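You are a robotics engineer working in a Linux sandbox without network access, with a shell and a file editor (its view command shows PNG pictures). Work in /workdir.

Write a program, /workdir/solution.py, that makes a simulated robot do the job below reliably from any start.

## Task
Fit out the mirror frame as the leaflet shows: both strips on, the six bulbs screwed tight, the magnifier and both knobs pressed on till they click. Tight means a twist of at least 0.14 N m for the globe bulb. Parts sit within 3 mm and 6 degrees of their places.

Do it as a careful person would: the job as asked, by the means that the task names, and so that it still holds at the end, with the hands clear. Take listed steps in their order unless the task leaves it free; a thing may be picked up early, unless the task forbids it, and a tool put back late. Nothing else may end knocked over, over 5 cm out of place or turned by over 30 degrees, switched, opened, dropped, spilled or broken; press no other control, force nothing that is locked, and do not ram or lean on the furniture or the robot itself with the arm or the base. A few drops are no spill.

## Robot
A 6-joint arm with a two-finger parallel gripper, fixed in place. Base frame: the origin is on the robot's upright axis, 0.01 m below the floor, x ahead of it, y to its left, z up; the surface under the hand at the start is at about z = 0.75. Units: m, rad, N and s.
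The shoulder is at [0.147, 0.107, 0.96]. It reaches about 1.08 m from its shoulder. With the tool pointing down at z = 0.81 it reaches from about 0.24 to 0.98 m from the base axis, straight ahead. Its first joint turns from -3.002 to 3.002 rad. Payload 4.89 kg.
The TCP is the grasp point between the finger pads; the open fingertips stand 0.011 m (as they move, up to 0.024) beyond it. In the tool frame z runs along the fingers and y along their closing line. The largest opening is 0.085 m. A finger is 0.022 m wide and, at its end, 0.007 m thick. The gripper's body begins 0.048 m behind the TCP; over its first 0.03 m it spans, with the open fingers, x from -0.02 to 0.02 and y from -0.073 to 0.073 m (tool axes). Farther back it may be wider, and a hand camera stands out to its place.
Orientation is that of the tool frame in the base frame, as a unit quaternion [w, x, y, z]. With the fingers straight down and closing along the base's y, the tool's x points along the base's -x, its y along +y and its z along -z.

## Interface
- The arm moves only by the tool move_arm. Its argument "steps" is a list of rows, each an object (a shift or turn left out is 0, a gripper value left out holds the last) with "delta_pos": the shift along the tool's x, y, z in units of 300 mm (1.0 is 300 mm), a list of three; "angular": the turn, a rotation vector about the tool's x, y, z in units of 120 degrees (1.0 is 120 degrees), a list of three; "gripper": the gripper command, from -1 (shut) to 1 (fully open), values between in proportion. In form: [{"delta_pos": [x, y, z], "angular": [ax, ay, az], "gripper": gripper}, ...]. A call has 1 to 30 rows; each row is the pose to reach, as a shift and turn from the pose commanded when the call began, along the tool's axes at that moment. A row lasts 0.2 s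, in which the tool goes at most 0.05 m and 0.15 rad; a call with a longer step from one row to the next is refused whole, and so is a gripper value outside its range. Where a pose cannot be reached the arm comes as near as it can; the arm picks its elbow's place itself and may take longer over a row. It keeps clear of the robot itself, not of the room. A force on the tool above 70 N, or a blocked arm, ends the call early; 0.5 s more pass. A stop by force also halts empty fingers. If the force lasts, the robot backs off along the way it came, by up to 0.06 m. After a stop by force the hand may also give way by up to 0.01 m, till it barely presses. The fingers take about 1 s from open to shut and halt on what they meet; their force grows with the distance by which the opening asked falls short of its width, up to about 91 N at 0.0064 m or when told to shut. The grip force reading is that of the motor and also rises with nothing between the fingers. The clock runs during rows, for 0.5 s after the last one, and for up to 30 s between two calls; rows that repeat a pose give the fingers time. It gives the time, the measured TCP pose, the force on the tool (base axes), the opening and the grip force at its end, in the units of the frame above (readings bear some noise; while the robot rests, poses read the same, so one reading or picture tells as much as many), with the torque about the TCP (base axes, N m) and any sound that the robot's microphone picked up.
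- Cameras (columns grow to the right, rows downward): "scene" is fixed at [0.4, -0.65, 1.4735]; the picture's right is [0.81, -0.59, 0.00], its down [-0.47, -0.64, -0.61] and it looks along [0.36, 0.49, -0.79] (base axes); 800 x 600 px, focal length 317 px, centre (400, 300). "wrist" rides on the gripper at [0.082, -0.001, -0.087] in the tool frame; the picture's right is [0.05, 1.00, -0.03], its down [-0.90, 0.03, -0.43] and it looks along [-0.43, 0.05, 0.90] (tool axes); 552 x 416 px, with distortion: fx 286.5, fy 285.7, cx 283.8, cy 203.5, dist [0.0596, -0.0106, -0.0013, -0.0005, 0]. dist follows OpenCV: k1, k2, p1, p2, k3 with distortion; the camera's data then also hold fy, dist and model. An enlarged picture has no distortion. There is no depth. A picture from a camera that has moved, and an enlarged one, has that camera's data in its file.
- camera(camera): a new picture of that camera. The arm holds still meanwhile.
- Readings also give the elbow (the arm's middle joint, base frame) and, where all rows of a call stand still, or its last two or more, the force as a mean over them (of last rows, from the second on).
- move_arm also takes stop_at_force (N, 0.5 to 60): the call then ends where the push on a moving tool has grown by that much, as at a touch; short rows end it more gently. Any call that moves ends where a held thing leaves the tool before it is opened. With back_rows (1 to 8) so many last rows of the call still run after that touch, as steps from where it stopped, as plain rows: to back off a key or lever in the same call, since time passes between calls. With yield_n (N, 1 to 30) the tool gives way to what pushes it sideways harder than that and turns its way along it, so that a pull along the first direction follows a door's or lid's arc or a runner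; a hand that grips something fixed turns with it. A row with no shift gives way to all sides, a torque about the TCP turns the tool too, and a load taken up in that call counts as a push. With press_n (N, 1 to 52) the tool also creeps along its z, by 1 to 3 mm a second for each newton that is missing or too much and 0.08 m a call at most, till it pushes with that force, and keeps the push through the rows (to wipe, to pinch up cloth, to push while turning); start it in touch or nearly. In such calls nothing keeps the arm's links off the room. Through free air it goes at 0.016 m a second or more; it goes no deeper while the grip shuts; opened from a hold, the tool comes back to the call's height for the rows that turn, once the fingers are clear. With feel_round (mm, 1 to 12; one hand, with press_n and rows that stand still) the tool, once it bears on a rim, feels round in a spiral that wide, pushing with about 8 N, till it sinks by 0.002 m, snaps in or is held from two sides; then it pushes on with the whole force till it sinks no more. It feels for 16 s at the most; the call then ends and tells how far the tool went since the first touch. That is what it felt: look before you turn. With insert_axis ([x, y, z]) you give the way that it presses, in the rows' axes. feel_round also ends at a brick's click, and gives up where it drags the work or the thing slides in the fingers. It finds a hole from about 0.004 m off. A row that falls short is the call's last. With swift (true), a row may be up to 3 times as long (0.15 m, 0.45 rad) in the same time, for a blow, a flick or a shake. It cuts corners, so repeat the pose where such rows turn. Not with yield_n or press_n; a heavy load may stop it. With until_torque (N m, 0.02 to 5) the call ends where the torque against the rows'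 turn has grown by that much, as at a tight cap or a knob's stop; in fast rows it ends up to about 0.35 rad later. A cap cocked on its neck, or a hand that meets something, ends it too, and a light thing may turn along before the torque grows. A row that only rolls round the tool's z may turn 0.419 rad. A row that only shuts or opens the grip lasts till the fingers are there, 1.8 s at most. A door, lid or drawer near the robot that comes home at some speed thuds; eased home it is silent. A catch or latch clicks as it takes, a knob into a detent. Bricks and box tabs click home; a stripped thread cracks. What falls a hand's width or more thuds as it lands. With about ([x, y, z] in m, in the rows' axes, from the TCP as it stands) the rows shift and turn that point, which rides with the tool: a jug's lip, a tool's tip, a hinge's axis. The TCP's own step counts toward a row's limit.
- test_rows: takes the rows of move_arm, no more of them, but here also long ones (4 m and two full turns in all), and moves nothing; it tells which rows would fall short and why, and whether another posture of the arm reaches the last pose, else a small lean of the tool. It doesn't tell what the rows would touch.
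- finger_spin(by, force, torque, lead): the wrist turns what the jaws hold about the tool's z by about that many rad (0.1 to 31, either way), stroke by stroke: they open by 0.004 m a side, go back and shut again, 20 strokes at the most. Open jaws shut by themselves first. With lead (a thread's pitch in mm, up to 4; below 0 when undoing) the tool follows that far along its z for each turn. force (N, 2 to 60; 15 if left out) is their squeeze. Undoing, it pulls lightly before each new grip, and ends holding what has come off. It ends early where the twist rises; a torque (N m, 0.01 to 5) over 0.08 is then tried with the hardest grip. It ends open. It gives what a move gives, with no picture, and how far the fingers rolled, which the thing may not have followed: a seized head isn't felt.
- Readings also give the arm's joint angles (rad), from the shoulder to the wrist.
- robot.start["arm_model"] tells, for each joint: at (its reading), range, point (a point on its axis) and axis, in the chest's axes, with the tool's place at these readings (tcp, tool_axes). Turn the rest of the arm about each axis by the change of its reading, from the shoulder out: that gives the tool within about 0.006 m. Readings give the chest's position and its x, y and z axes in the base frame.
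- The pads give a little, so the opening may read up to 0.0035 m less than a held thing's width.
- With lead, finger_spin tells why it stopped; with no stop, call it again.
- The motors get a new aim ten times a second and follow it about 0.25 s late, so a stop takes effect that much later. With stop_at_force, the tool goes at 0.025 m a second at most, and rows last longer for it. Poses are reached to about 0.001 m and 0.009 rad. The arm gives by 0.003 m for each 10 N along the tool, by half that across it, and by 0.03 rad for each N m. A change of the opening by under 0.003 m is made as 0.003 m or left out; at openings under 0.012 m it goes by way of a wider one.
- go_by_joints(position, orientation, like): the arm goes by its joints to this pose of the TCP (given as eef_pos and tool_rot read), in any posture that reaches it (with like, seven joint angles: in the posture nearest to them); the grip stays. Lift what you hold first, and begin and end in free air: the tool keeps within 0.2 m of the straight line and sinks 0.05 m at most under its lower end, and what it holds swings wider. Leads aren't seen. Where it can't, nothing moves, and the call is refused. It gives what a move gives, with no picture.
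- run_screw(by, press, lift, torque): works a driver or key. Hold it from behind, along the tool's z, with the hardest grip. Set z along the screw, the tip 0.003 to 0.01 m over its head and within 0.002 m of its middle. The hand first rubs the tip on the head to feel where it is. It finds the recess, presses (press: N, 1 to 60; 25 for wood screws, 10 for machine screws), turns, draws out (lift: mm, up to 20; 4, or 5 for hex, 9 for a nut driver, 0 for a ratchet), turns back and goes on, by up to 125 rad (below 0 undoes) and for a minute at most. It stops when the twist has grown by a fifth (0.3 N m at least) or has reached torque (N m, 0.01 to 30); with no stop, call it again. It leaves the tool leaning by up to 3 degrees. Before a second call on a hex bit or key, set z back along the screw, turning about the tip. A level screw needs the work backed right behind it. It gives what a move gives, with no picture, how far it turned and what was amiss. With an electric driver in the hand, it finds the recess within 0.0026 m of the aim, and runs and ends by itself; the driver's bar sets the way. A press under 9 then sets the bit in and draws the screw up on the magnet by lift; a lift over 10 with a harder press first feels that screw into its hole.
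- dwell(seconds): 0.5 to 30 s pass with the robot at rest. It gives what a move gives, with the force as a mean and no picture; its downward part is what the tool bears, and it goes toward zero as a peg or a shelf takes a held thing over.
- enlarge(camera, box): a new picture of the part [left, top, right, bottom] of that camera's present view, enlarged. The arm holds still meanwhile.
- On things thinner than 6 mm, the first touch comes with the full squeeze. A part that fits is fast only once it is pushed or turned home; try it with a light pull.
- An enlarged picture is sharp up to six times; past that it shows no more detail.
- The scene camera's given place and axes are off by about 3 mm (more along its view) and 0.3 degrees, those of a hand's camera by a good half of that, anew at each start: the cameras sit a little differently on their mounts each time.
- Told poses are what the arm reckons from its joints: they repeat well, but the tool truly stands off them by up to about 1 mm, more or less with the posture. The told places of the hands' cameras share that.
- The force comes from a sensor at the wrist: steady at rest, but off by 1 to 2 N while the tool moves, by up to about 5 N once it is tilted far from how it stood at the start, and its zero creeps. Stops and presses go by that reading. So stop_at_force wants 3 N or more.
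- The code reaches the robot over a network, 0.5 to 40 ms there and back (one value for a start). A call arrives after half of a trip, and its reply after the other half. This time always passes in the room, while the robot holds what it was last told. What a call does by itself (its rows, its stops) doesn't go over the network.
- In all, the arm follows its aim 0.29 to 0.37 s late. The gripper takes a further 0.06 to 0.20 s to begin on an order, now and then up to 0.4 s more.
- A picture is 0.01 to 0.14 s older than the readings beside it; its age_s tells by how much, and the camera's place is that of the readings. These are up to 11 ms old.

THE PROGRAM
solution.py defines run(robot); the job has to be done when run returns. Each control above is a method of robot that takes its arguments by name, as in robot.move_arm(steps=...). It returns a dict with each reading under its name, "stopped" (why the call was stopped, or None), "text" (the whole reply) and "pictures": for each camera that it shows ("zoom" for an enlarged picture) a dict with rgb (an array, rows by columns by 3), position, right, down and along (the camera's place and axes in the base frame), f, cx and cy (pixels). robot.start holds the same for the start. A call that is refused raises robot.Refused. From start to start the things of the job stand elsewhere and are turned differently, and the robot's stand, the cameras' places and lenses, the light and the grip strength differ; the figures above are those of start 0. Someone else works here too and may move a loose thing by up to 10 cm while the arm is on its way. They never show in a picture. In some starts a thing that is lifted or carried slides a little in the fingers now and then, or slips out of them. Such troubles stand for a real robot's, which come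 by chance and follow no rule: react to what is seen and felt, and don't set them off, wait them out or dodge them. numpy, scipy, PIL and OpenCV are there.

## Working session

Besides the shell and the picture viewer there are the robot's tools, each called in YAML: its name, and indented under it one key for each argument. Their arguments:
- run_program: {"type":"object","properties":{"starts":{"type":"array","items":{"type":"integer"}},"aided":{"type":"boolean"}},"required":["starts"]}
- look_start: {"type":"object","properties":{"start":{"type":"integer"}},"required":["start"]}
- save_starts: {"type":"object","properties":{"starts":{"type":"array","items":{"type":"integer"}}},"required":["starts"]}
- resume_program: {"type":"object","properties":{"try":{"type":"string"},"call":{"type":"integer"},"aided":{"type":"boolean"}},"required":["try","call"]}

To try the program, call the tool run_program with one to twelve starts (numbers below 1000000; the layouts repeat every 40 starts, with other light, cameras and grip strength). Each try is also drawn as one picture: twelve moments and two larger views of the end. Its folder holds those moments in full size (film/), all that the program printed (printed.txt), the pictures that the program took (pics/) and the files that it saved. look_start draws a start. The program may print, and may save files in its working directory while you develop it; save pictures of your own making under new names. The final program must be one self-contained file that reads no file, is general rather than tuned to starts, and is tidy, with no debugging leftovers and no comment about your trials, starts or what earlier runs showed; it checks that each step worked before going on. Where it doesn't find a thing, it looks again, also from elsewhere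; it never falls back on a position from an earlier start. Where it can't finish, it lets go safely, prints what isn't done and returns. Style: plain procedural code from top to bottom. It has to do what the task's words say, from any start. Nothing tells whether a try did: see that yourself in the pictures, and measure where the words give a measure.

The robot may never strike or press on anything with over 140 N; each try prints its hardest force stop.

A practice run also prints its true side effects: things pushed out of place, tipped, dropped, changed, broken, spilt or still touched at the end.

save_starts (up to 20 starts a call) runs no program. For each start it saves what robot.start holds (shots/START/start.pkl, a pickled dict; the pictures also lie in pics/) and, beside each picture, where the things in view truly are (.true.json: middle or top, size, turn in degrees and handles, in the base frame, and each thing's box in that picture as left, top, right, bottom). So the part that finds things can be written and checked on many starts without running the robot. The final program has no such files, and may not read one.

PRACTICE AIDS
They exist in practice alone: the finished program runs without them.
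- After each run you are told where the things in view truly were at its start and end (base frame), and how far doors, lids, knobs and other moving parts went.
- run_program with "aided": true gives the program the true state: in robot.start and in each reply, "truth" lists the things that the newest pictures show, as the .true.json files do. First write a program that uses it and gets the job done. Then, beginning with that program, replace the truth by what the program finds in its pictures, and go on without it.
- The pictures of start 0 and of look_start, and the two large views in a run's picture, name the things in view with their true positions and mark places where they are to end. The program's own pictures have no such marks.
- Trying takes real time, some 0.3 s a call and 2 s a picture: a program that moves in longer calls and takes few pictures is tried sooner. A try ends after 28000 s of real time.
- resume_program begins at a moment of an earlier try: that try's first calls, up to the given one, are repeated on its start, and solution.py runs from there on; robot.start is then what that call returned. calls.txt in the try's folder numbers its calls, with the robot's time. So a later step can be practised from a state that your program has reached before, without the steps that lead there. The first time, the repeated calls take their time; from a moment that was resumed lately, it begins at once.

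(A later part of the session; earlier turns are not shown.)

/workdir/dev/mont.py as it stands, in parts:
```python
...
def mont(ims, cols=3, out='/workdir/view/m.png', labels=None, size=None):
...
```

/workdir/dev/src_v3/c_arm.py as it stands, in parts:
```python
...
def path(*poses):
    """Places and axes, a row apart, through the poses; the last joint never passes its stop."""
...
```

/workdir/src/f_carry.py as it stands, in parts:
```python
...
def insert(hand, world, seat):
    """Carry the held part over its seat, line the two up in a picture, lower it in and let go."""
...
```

run_program:
  starts: [20,21,22,23,24,25]

```text
start 20: the program ran to its end; ended at 1461 s after 992 calls; force stops 0; side effects: none; picture: runs/028_start20/film.png
truly, at the start (base frame, m): mirror frame middle [0.574, 0.147, 0.751], turned -93.0 degrees; socket strip middle [0.622, 0.357, 0.744], turned 82.0 degrees; socket strip middle [0.549, -0.099, 0.744], turned 67.0 degrees; globe bulb middle [0.466, 0.485, 0.75], turned -152.0 degrees; globe bulb middle [0.604, 0.458, 0.756], turned 168.0 degrees; globe bulb middle [0.708, 0.481, 0.777], turned -69.0 degrees; dimmer knob middle [0.659, 0.409, 0.747], turned -94.0 degrees; globe bulb middle [0.407, -0.152, 0.754], turned -105.0 degrees; globe bulb middle [0.545, -0.283, 0.752], turned 48.0 degrees; globe bulb middle [0.588, -0.244, 0.777], turned -17.0 degrees; dimmer knob middle [0.391, -0.256, 0.742], turned -99.0 degrees; magnifier middle [0.56, -0.168, 0.747], turned -22.0 degrees; bulb board middle [0.622, 0.427, 0.746], turned -100.0 degrees
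truly, at the end (base frame, m): mirror frame middle [0.575, 0.149, 0.751], turned -92.0 degrees; socket strip middle [0.571, 0.037, 0.763], turned 88.0 degrees; socket strip middle [0.581, 0.262, 0.763], turned 87.0 degrees; globe bulb middle [0.654, 0.259, 0.788], turned 68.0 degrees; globe bulb middle [0.57, 0.036, 0.788], turned 67.0 degrees; globe bulb middle [0.58, 0.262, 0.788], turned -136.0 degrees; dimmer knob middle [0.495, 0.209, 0.766], turned 101.0 degrees; globe bulb middle [0.644, 0.033, 0.788], turned 53.0 degrees; globe bulb middle [0.497, 0.04, 0.788], turned -95.0 degrees; globe bulb middle [0.507, 0.265, 0.788], turned -36.0 degrees; dimmer knob middle [0.49, 0.096, 0.766], turned -20.0 degrees; magnifier middle [0.493, 0.153, 0.761], turned 4.0 degrees; mirror leaflet middle [0.916, 0.013, 0.866], turned -108.0 degrees; bulb board middle [0.537, -0.156, 0.746], turned -108.0 degrees
The mirror is fitted out.

start 21: the program ran to its end; ended at 1583 s after 1046 calls; force stops 0; side effects: none; picture: runs/028_start21/film.png
truly, at the start (base frame, m): mirror frame middle [0.687, 0.154, 0.751], turned -97.0 degrees; socket strip middle [0.66, 0.385, 0.743], turned 84.0 degrees; socket strip middle [0.651, -0.094, 0.743], turned 76.0 degrees; globe bulb middle [0.678, 0.453, 0.756], turned -21.0 degrees; globe bulb middle [0.469, 0.515, 0.75], turned -80.0 degrees; globe bulb middle [0.779, 0.488, 0.763], turned -106.0 degrees; dimmer knob middle [0.532, 0.585, 0.74], turned -78.0 degrees; globe bulb middle [0.481, -0.158, 0.755], turned 74.0 degrees; globe bulb middle [0.605, -0.236, 0.779], turned 66.0 degrees; globe bulb middle [0.84, -0.23, 0.75], turned -132.0 degrees; dimmer knob middle [0.554, -0.178, 0.747],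 turned 72.0 degrees; magnifier middle [0.65, -0.19, 0.746], turned 174.0 degrees; bulb board middle [0.622, -0.163, 0.744], turned -103.0 degrees
truly, at the end (base frame, m): mirror frame middle [0.688, 0.159, 0.751], turned -97.0 degrees; socket strip middle [0.672, 0.034, 0.764], turned 83.0 degrees; socket strip middle [0.704, 0.283, 0.764], turned 83.0 degrees; globe bulb middle [0.704, 0.283, 0.792], turned -49.0 degrees; globe bulb middle [0.784, 0.273, 0.792], turned -141.0 degrees; globe bulb middle [0.672, 0.035, 0.792], turned -107.0 degrees; dimmer knob middle [0.604, 0.233, 0.768], turned -112.0 degrees; globe bulb middle [0.753, 0.024, 0.792], turned -166.0 degrees; globe bulb middle [0.623, 0.294, 0.792], turned -129.0 degrees; globe bulb middle [0.591, 0.045, 0.792], turned 104.0 degrees; dimmer knob middle [0.588, 0.109, 0.768], turned 96.0 degrees; magnifier middle [0.596, 0.171, 0.761], turned 31.0 degrees; mirror leaflet middle [0.984, 0.238, 0.864], turned -105.0 degrees; bulb board middle [0.622, -0.163, 0.744], turned -103.0 degrees; soap dispenser middle [1.011, -0.206, 0.814], turned 100.0 degrees
Setback: the arm did not reach its pose.
The mirror is fitted out.

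start 22: the program ran to its end; ended at 1534 s after 1031 calls; force stops 0; side effects: none; picture: runs/028_start22/film.png
truly, at the start (base frame, m): mirror frame middle [0.654, 0.294, 0.762], turned 95.0 degrees; socket strip middle [0.572, 0.555, 0.754], turned 98.0 degrees; socket strip middle [0.587, 0.067, 0.754], turned 108.0 degrees; globe bulb middle [0.43, 0.649, 0.764], turned 117.0 degrees; globe bulb middle [0.609, 0.621, 0.767], turned -7.0 degrees; globe bulb middle [0.665, 0.609, 0.767], turned -73.0 degrees; dimmer knob middle [0.493, 0.613, 0.758], turned 68.0 degrees; globe bulb middle [0.541, -0.078, 0.789], turned -80.0 degrees; globe bulb middle [0.623, -0.069, 0.789], turned -46.0 degrees; globe bulb middle [0.762, -0.1, 0.761], turned -12.0 degrees; dimmer knob middle [0.47, -0.002, 0.755], turned -110.0 degrees; magnifier middle [0.667, 0.004, 0.757], turned 169.0 degrees; bulb board middle [0.614, 0.005, 0.755], turned -83.0 degrees
truly, at the end (base frame, m): mirror frame middle [0.651, 0.295, 0.762], turned 95.0 degrees; socket strip middle [0.641, 0.418, 0.775], turned 95.0 degrees; socket strip middle [0.662, 0.172, 0.775], turned 95.0 degrees; globe bulb middle [0.582, 0.165, 0.802], turned -66.0 degrees; globe bulb middle [0.641, 0.418, 0.802], turned 101.0 degrees; globe bulb middle [0.721, 0.425, 0.802], turned -92.0 degrees; dimmer knob middle [0.747, 0.241, 0.778], turned -10.0 degrees; globe bulb middle [0.742, 0.179, 0.802], turned 114.0 degrees; globe bulb middle [0.662, 0.172, 0.802], turned 148.0 degrees; globe bulb middle [0.561, 0.411, 0.802], turned 57.0 degrees; dimmer knob middle [0.736, 0.364, 0.778], turned 7.0 degrees; magnifier middle [0.741, 0.303, 0.772], turned -5.0 degrees; bulb board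 middle [0.569, 0.614, 0.755], turned -93.0 degrees; mirror leaflet middle [0.933, 0.265, 0.875], turned -85.0 degrees
Setback: the bulb did not go into its seat.
The mirror is fitted out.

start 23: the program ran to its end; ended at 1425 s after 963 calls; force stops 0; side effects: none; picture: runs/028_start23/film.png
truly, at the start (base frame, m): mirror frame middle [0.606, 0.11, 0.768], turned 87.0 degrees; socket strip middle [0.531, 0.342, 0.76], turned -93.0 degrees; socket strip middle [0.469, -0.142, 0.76], turned 83.0 degrees; globe bulb middle [0.417, 0.452, 0.772], turned 115.0 degrees; globe bulb middle [0.565, 0.537, 0.775], turned 46.0 degrees; globe bulb middle [0.619, 0.485, 0.796], turned 35.0 degrees; dimmer knob middle [0.501, 0.43, 0.763], turned -10.0 degrees; globe bulb middle [0.362, -0.192, 0.772], turned 72.0 degrees; globe bulb middle [0.456, -0.236, 0.772], turned 21.0 degrees; globe bulb middle [0.605, -0.262, 0.769], turned -88.0 degrees; dimmer knob middle [0.452, -0.196, 0.763], turned -178.0 degrees; magnifier middle [0.514, -0.222, 0.763], turned -13.0 degrees; bulb board middle [0.528, 0.416, 0.761], turned -95.0 degrees
truly, at the end (base frame, m): mirror frame middle [0.604, 0.108, 0.768], turned 88.0 degrees; socket strip middle [0.599, -0.02, 0.781], turned -92.0 degrees; socket strip middle [0.61, 0.236, 0.781], turned 88.0 degrees; globe bulb middle [0.693, 0.232, 0.809], turned -10.0 degrees; globe bulb middle [0.526, 0.239, 0.809], turned -84.0 degrees; globe bulb middle [0.682, -0.023, 0.809], turned -110.0 degrees; dimmer knob middle [0.695, 0.04, 0.785], turned 101.0 degrees; globe bulb middle [0.599, -0.02, 0.809], turned 6.0 degrees; globe bulb middle [0.61, 0.236, 0.809], turned -85.0 degrees; globe bulb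 middle [0.516, -0.016, 0.809], turned 36.0 degrees; dimmer knob middle [0.701, 0.168, 0.785], turned -128.0 degrees; magnifier middle [0.698, 0.104, 0.778], turned 54.0 degrees; bulb board middle [0.528, 0.416, 0.761], turned -95.0 degrees; mirror leaflet middle [0.878, 0.098, 0.88], turned -93.0 degrees
The mirror is fitted out.

start 24: the simulator could not run this start; take another

start 25: the program ran to its end; ended at 1474 s after 968 calls; force stops 0; side effects: none; picture: runs/028_start25/film.png
truly, at the start (base frame, m): mirror frame middle [0.562, 0.158, 0.763], turned -95.0 degrees; socket strip middle [0.524, 0.382, 0.755], turned -82.0 degrees; socket strip middle [0.527, -0.06, 0.755], turned 95.0 degrees; globe bulb middle [0.633, 0.476, 0.768], turned -37.0 degrees; globe bulb middle [0.499, 0.539, 0.791], turned -24.0 degrees; globe bulb middle [0.582, 0.551, 0.791], turned 87.0 degrees; dimmer knob middle [0.421, 0.452, 0.758], turned 119.0 degrees; globe bulb middle [0.401, -0.333, 0.762], turned 138.0 degrees; globe bulb middle [0.358, -0.156, 0.765], turned 176.0 degrees; globe bulb middle [0.507, -0.28, 0.762], turned 82.0 degrees; dimmer knob middle [0.48, -0.144, 0.758], turned -40.0 degrees; magnifier middle [0.535, -0.147, 0.758], turned 153.0 degrees; bulb board middle [0.511, 0.465, 0.756], turned -82.0 degrees; ribbed beaker middle [0.431, 0.687, 0.818], turned -110.0 degrees
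truly, at the end (base frame, m): mirror frame middle [0.555, 0.159, 0.763], turned -95.0 degrees; socket strip middle [0.544, 0.034, 0.776], turned -95.0 degrees; socket strip middle [0.565, 0.283, 0.776], turned 85.0 degrees; globe bulb middle [0.626, 0.027, 0.804], turned -139.0 degrees; globe bulb middle [0.565, 0.284, 0.804], turned -117.0 degrees; globe bulb middle [0.484, 0.29, 0.804], turned -9.0 degrees; dimmer knob middle [0.458, 0.104, 0.779], turned 24.0 degrees; globe bulb middle [0.544, 0.034, 0.804], turned -170.0 degrees; globe bulb middle [0.646, 0.277, 0.804], turned 50.0 degrees; globe bulb middle [0.463, 0.04, 0.804], turned -169.0 degrees; dimmer knob middle [0.468, 0.229, 0.779], turned -170.0 degrees; magnifier middle [0.463, 0.166, 0.773], turned -61.0 degrees; mirror leaflet middle [0.866, 0.157, 0.876], turned -80.0 degrees; bulb board middle [0.514, -0.132, 0.756], turned -92.0 degrees
The mirror is fitted out.
```

```bash
cd /workdir; ls runs/028_start21 runs/028_start21/film; ls runs/028_start21/pics | wc -l; head -c 600 runs/028_start21/calls.txt
```

```text
runs/028_start21:
calls.txt
film
film.png
pics
printed.txt
solution.py

runs/028_start21/film:
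00_0s.png
01_38s.png
02_115s.png
03_164s.png
04_260s.png
05_366s.png
06_565s.png
07_775s.png
08_956s.png
09_1118s.png
10_1379s.png
11_1583s.png
352
1 1.9 s move_arm
2 5.0 s move_arm
3 5.1 s enlarge
4 5.2 s enlarge
5 5.2 s enlarge
6 5.3 s enlarge
7 8.0 s move_arm
8 8.1 s enlarge
9 8.2 s enlarge
10 8.2 s enlarge
11 8.3 s enlarge
12 10.4 s move_arm
13 10.5 s enlarge
14 10.5 s enlarge
15 10.6 s enlarge
16 10.7 s enlarge
17 13.2 s move_arm
18 13.3 s enlarge
19 13.3 s enlarge
20 13.4 s enlarge
21 13.5 s enlarge
22 19.0 s move_arm
23 22.3 s move_arm
24 22.3 s enlarge
25 25.3 s move_arm
26 25.3 s enlarge
27 27.9 s move_arm
28 27.9 s enlarge
29 32.3 s move_arm
30 32.3 s enlarge
31 34.9 s move_arm
32 34.9 s enlarge
33 37.6 s move_arm
34 40.3 s move
```

View /workdir/runs/028_start21/film.png

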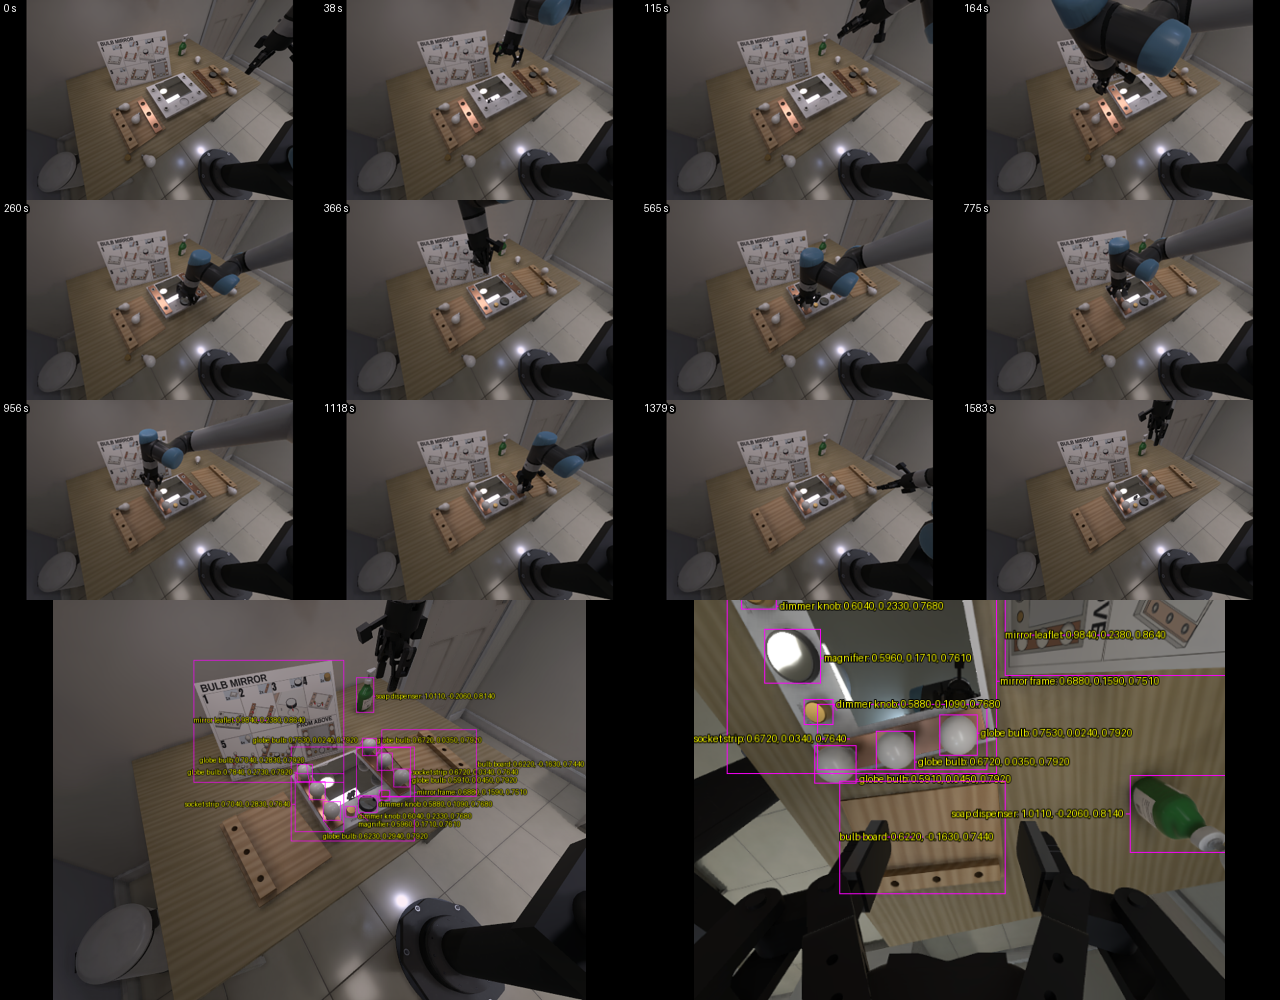

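```bash
cd /workdir && ls runs/028_start21/pics | head -8; ls runs/028_start21/pics | grep zoom.png | sed -n 24,27p; cat dev/mont.py | head -30
```

```text
000_scene.json
000_scene.png
000_wrist.json
000_wrist.png
004_zoom.json
004_zoom.png
005_zoom.json
005_zoom.png
046_zoom.png
053_zoom.png
055_zoom.png
056_zoom.png
import sys, pickle, numpy as np, cv2
def mont(ims, cols=3, out='/workdir/view/m.png', labels=None, size=None):
    if size: ims=[cv2.resize(i,size,interpolation=cv2.INTER_AREA) for i in ims]
    ims=[np.dstack([i]*3) if i.ndim==2 else i for i in ims]
    h=max(i.shape[0] for i in ims); w=max(i.shape[1] for i in ims)
    rows=-(-len(ims)//cols); m=np.zeros((rows*h,cols*w,3),np.uint8)
    for k,i in enumerate(ims):
        y,x=k//cols*h,k%cols*w
        m[y:y+i.shape[0],x:x+i.shape[1]]=np.clip(i,0,255)
        if labels: cv2.putText(m,str(labels[k]),(x+4,y+16),0,0.5,(255,255,0),1)
    cv2.imwrite(out,m[...,::-1])
if __name__=='__main__':
    P=pickle.load(open(sys.argv[1],'rb'))
    idx=[int(a) for a in sys.argv[3:]] or range(len(P))
    mont([P[i]['rgb'] for i in idx],int(sys.argv[2]),labels=[f"{i} {P[i].get('tag')}" for i in idx])
```

```bash
cd /workdir && cat > dev/leaf.py <<'E'
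import sys,glob,cv2,numpy as np
sys.path.insert(0,'/workdir/dev')
from mont import mont
ims=[];lab=[]
for d in sorted(glob.glob(f'/workdir/runs/{sys.argv[1]}_*')):
    z=sorted(glob.glob(d+'/pics/*_zoom.png'),key=lambda p:int(p.split('/')[-1].split('_')[0]))
    if len(z)<66: continue
    for i in (24,65):
        im=cv2.imread(z[i])[...,::-1].astype(float); im=im*(200/np.percentile(im,97))
        h,w=im.shape[:2]
        ims.append(im[:int(h*.7)]); lab.append(d.split('/')[-1])
mont(ims,2,labels=lab,size=(760,400))
E
python3 dev/leaf.py 028
```

```text
(no output)
```

View /workdir/view/m.png

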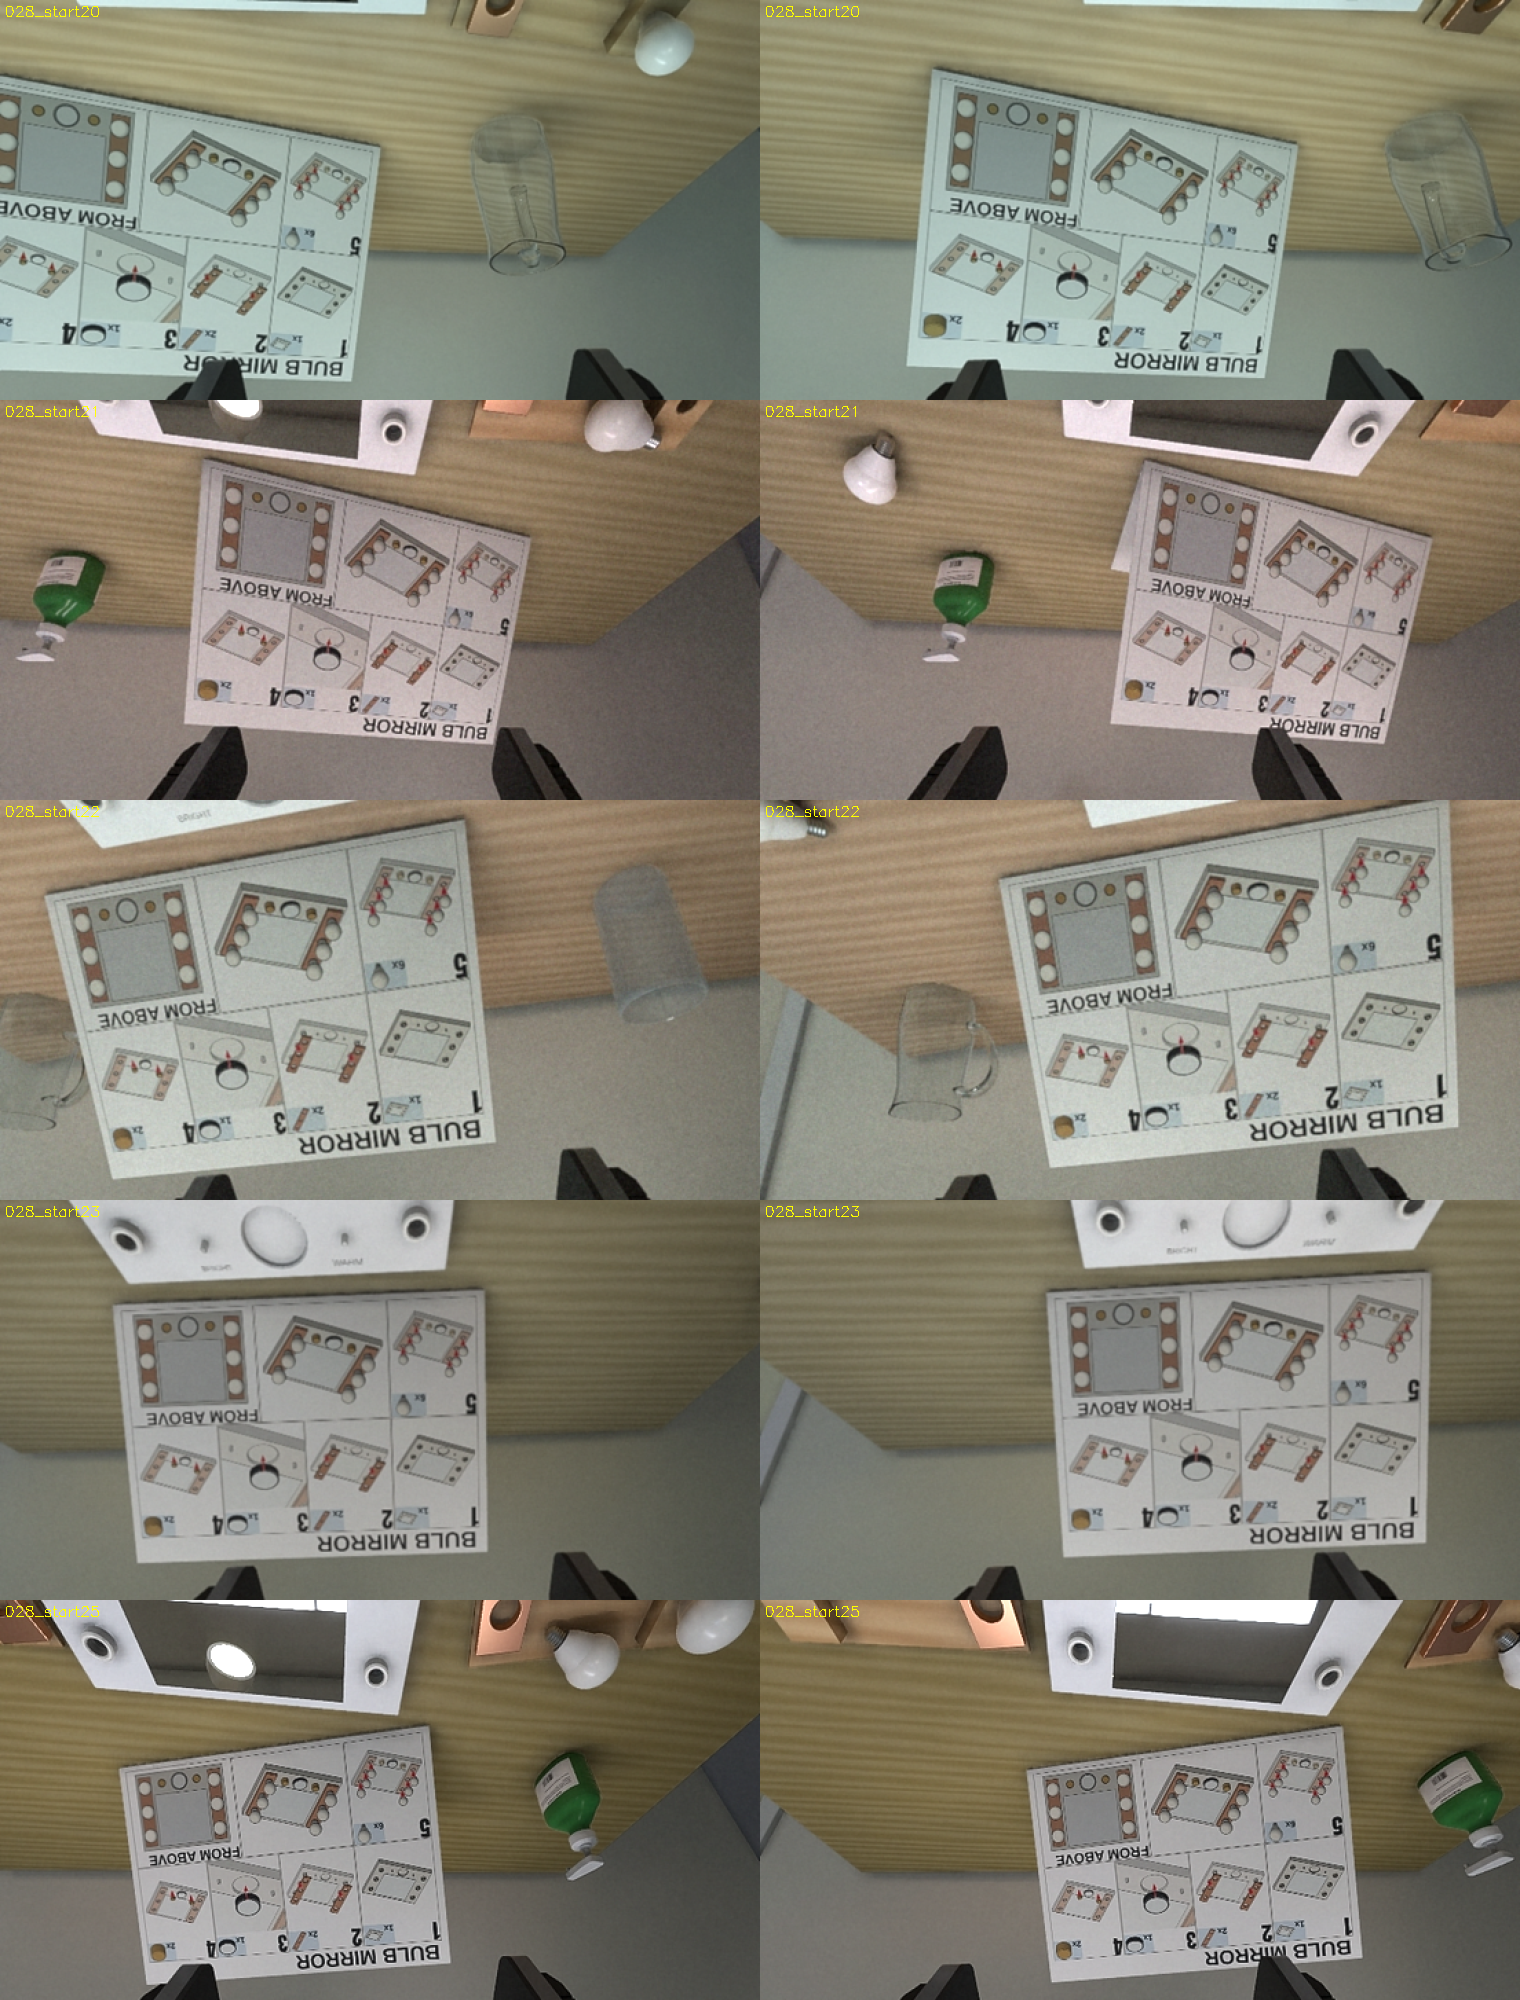

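```bash
cd /workdir && cmp solution.py runs/028_start22/solution.py && echo same; for s in 21 22; do echo "== $s"; awk '{ if ($4=="enlarge") printf "%s(%ds) ", $1, $2 }' runs/028_start$s/calls.txt | tr ' ' '\n' | tail -n +66 | tr '\n' ' '; echo; grep -v -E "move_arm$|enlarge$" runs/028_start$s/calls.txt | head -5; done
```

```text
same
== 21
96(83s) 99(118s) 101(121s) 103(123s) 105(131s) 112(144s) 113(144s) 122(161s) 124(164s) 126(166s) 129(170s) 131(173s) 133(175s) 135(180s) 142(192s) 143(193s) 152(210s) 154(213s) 156(215s) 159(220s) 161(223s) 163(225s) 165(231s) 173(250s) 174(250s) 184(269s) 186(272s) 188(274s) 196(289s) 198(292s) 200(295s) 203(303s) 205(306s) 207(308s) 209(319s) 217(334s) 218(334s) 228(354s) 230(357s) 232(359s) 243(383s) 245(386s) 247(388s) 249(398s) 256(410s) 257(410s) 266(428s) 268(431s) 270(434s) 280(459s) 282(462s) 284(464s) 286(468s) 293(482s) 294(482s) 305(504s) 307(507s) 309(509s) 400(630s) 402(633s) 404(635s) 407(643s) 415(660s) 416(660s) 427(683s) 429(685s) 431(688s) 529(819s) 531(822s) 533(824s) 536(833s) 545(854s) 546(854s) 556(874s) 558(877s) 560(879s) 651(999s) 653(1002s) 655(1004s) 657(1008s) 664(1021s) 665(1021s) 675(1042s) 677(1045s) 679(1047s) 777(1177s) 779(1179s) 781(1182s) 784(1190s) 792(1206s) 793(1206s) 805(1232s) 807(1235s) 809(1237s) 904(1364s) 906(1368s) 908(1370s) 919(1393s) 921(1395s) 923(1398s) 926(1403s) 928(1406s) 930(1408s) 933(1418s) 942(1439s) 943(1439s) 954(1463s) 956(1465s) 958(1468s) 
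== 22
96(80s) 99(115s) 101(118s) 103(120s) 105(124s) 112(135s) 113(135s) 122(152s) 124(155s) 126(158s) 129(162s) 131(165s) 133(167s) 135(177s) 142(188s) 143(188s) 152(206s) 154(209s) 156(211s) 160(218s) 162(221s) 164(223s) 166(228s) 174(246s) 175(246s) 185(265s) 187(267s) 189(270s) 199(288s) 201(291s) 203(293s) 206(306s) 213(320s) 214(320s) 224(340s) 226(343s) 228(345s) 238(367s) 240(371s) 242(373s) 244(380s) 252(396s) 253(396s) 263(417s) 265(420s) 267(422s) 279(450s) 281(453s) 283(455s) 285(460s) 292(472s) 293(472s) 303(492s) 305(494s) 307(497s) 391(605s) 393(608s) 395(610s) 397(615s) 404(627s) 405(627s) 413(644s) 415(647s) 417(649s) 500(756s) 502(759s) 504(761s) 506(768s) 513(782s) 514(782s) 525(805s) 527(808s) 529(811s) 619(924s) 621(927s) 623(929s) 626(938s) 634(956s) 635(957s) 644(977s) 646(980s) 648(982s) 732(1092s) 734(1095s) 736(1097s) 738(1102s) 745(1116s) 746(1116s) 757(1139s) 759(1142s) 761(1144s) 841(1246s) 843(1249s) 845(1251s) 848(1259s) 856(1278s) 857(1278s) 861(1284s) 862(1284s) 868(1292s) 869(1292s) 875(1300s) 876(1300s) 882(1307s) 883(1308s) 887(1313s) 888(1313s) 894(1321s) 895(1321s) 899(1326s) 900(1326s) 915(1362s) 917(1364s) 919(1367s) 922(1373s) 924(1375s) 926(1378s) 929(1388s) 939(1409s) 940(1409s) 950(1429s) 952(1432s) 954(1434s) 
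```

View /workdir/runs/028_start22/film.png

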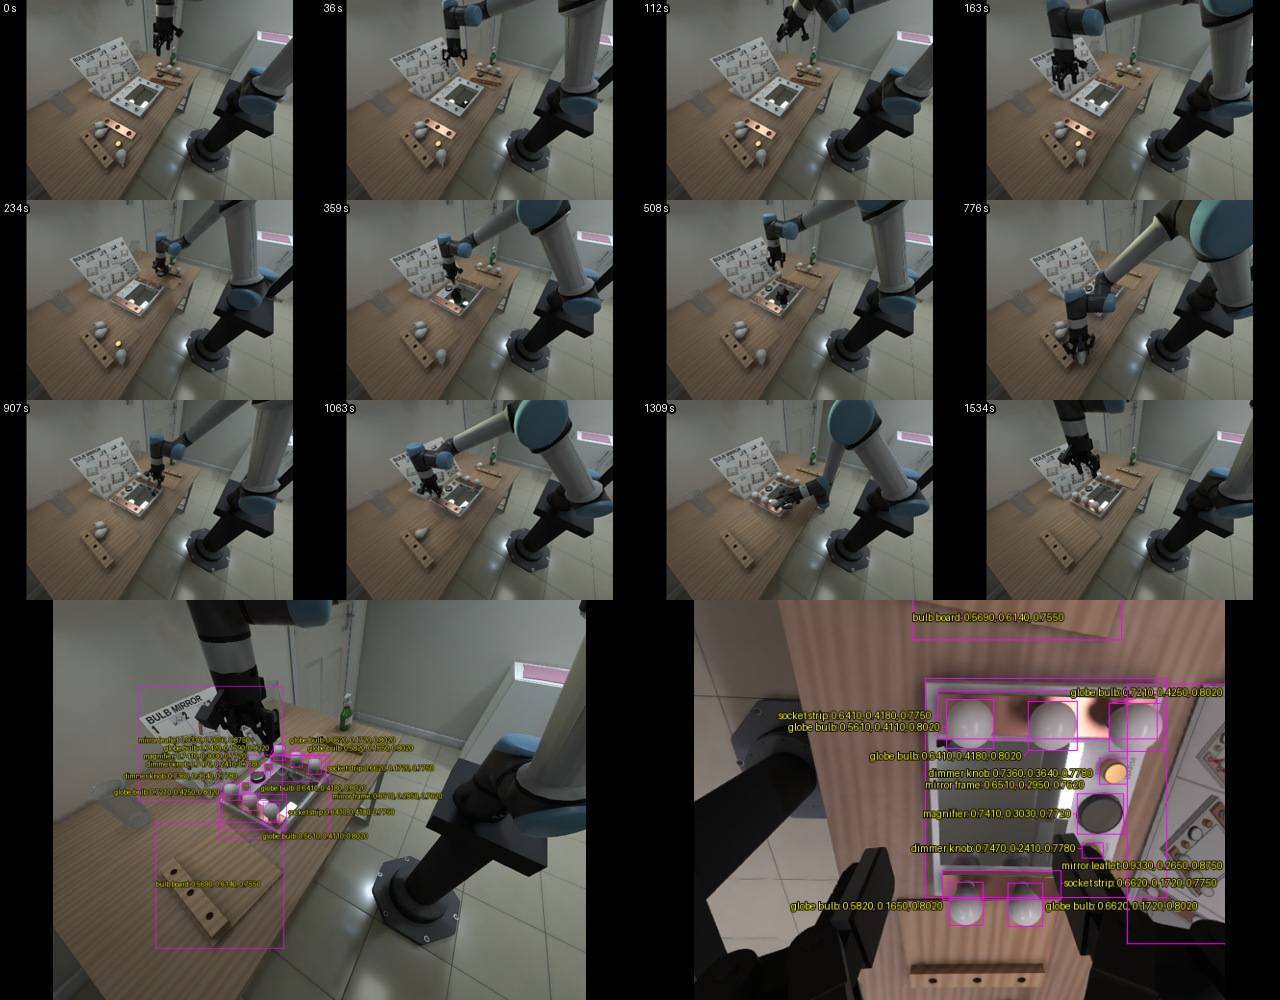

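```bash
cd /workdir && python3 - <<'E'
import sys,glob,cv2,numpy as np
sys.path.insert(0,'/workdir/dev')
from mont import mont
z=sorted(glob.glob('runs/028_start22/pics/*_zoom.png'),key=lambda p:int(p.split('/')[-1].split('_')[0]))
z=[p for p in z if 848<=int(p.split('/')[-1].split('_')[0])<=902]
z=z[:5]+z[-4:]
mont([cv2.imread(p)[...,::-1] for p in z],3,labels=[p.split('/')[-1] for p in z],size=(500,376))
E
sed -n 856,903p runs/028_start22/calls.txt | tr '\n' ';'; cat dev/res.py dev/x4.py
```

```text
856 1278.7 s enlarge;857 1278.9 s enlarge;858 1280.5 s move_arm;859 1283.0 s move_arm;860 1284.3 s move_arm;861 1284.3 s enlarge;862 1284.5 s enlarge;863 1285.9 s move_arm;864 1287.2 s move_arm;865 1288.5 s move_arm;866 1290.9 s move_arm;867 1292.2 s move_arm;868 1292.2 s enlarge;869 1292.3 s enlarge;870 1293.8 s move_arm;871 1295.1 s move_arm;872 1296.4 s move_arm;873 1298.6 s move_arm;874 1300.0 s move_arm;875 1300.0 s enlarge;876 1300.1 s enlarge;877 1301.6 s move_arm;878 1302.9 s move_arm;879 1304.2 s move_arm;880 1306.5 s move_arm;881 1307.8 s move_arm;882 1307.8 s enlarge;883 1308.0 s enlarge;884 1309.4 s move_arm;885 1311.9 s move_arm;886 1313.2 s move_arm;887 1313.2 s enlarge;888 1313.4 s enlarge;889 1314.8 s move_arm;890 1316.1 s move_arm;891 1317.4 s move_arm;892 1319.9 s move_arm;893 1321.2 s move_arm;894 1321.2 s enlarge;895 1321.4 s enlarge;896 1322.8 s move_arm;897 1325.3 s move_arm;898 1326.7 s move_arm;899 1326.7 s enlarge;900 1326.8 s enlarge;901 1328.2 s move_arm;902 1329.5 s move_arm;903 1330.8 s move_arm;

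# ======== dev: resume from a logged event
def run(robot):
    robot=Spy(robot); d=pickle.load(open(f"/workdir/runs/{RES[0]}/data.pkl","rb")); e=[e for e in d["ev"] if e[2]==RES[1]][-1]
    st=pickle.load(open(f"/workdir/shots/{RES[0].split('start')[1]}/start.pkl","rb")); del d
    class S: start=st
    hand=make_hand(S); hand.update(e[3],robot=robot); world=e[4]
    try: BODY(hand,world)
    except Exception: print(traceback.format_exc()[-500:])
    for p in PICS: p["clear"]=np.packbits(p["clear"])
    pickle.dump(dict(pics=PICS,truth=TRUTH,ev=EV),open("data.pkl","wb"))


# ======== dev: resume from a logged event
def run(robot):
    robot=Spy(robot); d=pickle.load(open(f"/workdir/runs/{RES[0]}/data.pkl","rb")); e=[e for e in d["ev"] if e[2]==RES[1]][-1]
    st=pickle.load(open(f"/workdir/shots/{RES[0].split('start')[1]}/start.pkl","rb")); del d
    class S: start=st
    hand=make_hand(S); hand.update(e[3],robot=robot); world=e[4]
    try: BODY(hand,world)
    except Exception: print(traceback.format_exc()[-500:])
    for p in PICS: p["clear"]=np.packbits(p["clear"])
    pickle.dump(dict(pics=PICS,truth=TRUTH,ev=EV),open("data.pkl","wb"))
RES=("022_start8",292); SEAT=SEATS[7]
def true(hand):
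    b=carried(hand,hand["held"]); close_up(hand,spot(b,-.03*UP),.06); PICS.pop()
    q=min([q for q in G["truth"] if "globe" in q["name"]],key=lambda q:distance(q["centre"],b["c"]))
    return q["centre"]-spot(G["world"]["frame"],SEAT[1]-.015*UP),q["tilt"]
def BODY(hand,world):
    G["world"]=world; read(hand,hand["robot"].start)
    still=lambda n,**k: send(hand,[hand["c"]]*n,[hand["R"]]*n,insert_axis=(-UP@hand["R"]).tolist(),**k)
    still(10,press_n=6,yield_n=1.5); _print("first",hand["c"]*1000); world["things"].append(dict(carried(hand,hand["held"]),fitted=True)); let_go(hand,world,LET_GO)
    HOLDS["bulb"]=((.015,),(1.0,),(0.,)); fetch(hand,world,SEAT); goal=best_goal(hand,world,seat_goals(world,SEAT))
    top,A=tool_pose(hand["held"],goal["c"]+.022*UP,goal["R"]); travel(hand,world,top+.02*UP,A)
    ex=goal["R"][:,0]; ey=np.cross(UP,ex); M=np.array([ex,ey,UP])
    def wig():
        a=np.linspace(0,2*np.pi,13)
        send(hand,hand["c"]+np.outer(.0025*np.sin(a),ex),[hand["R"]]*13,press_n=6,insert_axis=(-UP@hand["R"]).tolist())
    S=dict(press=lambda:still(10,press_n=6),yld=lambda:still(10,press_n=6,yield_n=1.5),wig=wig)
    for off,tl in((0,0),(2,0),(-2,0),(0,6),(0,-6)):
      for name in S:
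        move(hand,top,A,.0004); F0=M@G["r"]["ft_force"]; world["frame"]=refit_frame(hand,world,[close_up(hand,hand["c"]-.03*UP,.2)],[0.003, 0.003, 0.0003, 1e-5, 1e-5, 0.01],(0.003, 0.002, 0.001, 0.001)); PICS.pop(); d,t0=true(hand); home=hand["c"]-d
        Q=turn(np.radians(tl)*ey); arm=hand["c"]-spot(carried(hand,hand["held"]),-.05*UP)
        p=home+off*ex/1000+Q@arm-arm; move(hand,p+.022*UP,Q@A,.0004); touch(hand,p+.002*UP,7,.001); z1=hand["c"]-p
        S[name](); F=M@G["r"]["ft_force"]; z2=hand["c"]-p; rot=np.degrees(np.linalg.norm(turn_of((Q@A).T@hand["R"]))); d,t=true(hand)
        _print(off,tl,name,f"t0 {t0} stop {z1[2]*1000:.1f}",M@z2*1000,F0 if name=="press" else "",F,f"rot {rot:.1f} true",M@d*1000,t)
        move(hand,hand["c"]+.016*UP,hand["R"]); top=home+.026*UP
```

View /workdir/view/m.png

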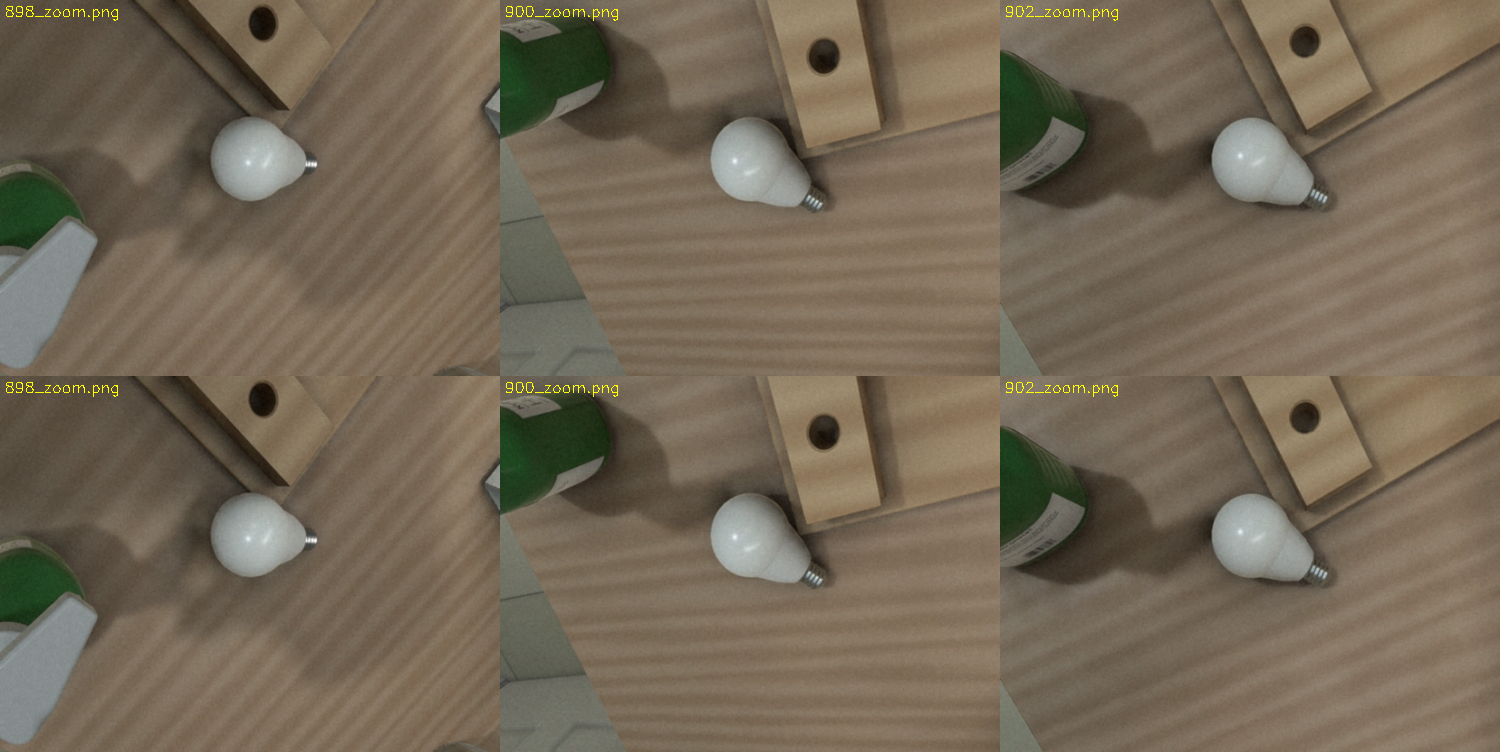

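```bash
cd /workdir && cat > dev/calls.py <<'E'
# python3 dev/calls.py RUN call call ... : montage of the pictures of those calls
import sys,glob,cv2,numpy as np
sys.path.insert(0,'/workdir/dev')
from mont import mont
def pics(run):
    z=sorted(glob.glob(f'/workdir/runs/{run}/pics/*_zoom.png'),key=lambda p:int(p.split('/')[-1].split('_')[0]))
    c=[int(l.split()[0]) for l in open(f'/workdir/runs/{run}/calls.txt') if 'enlarge' in l]
    return dict(zip(c,z))
if __name__=='__main__':
    P=pics(sys.argv[1]); idx=[int(a) for a in sys.argv[2:]]
    mont([cv2.imread(P[i])[...,::-1] for i in idx],3,labels=idx,size=(480,360))
E
python3 dev/calls.py 028_start22 848 856 857 861 899 900
```

```text
(no output)
```

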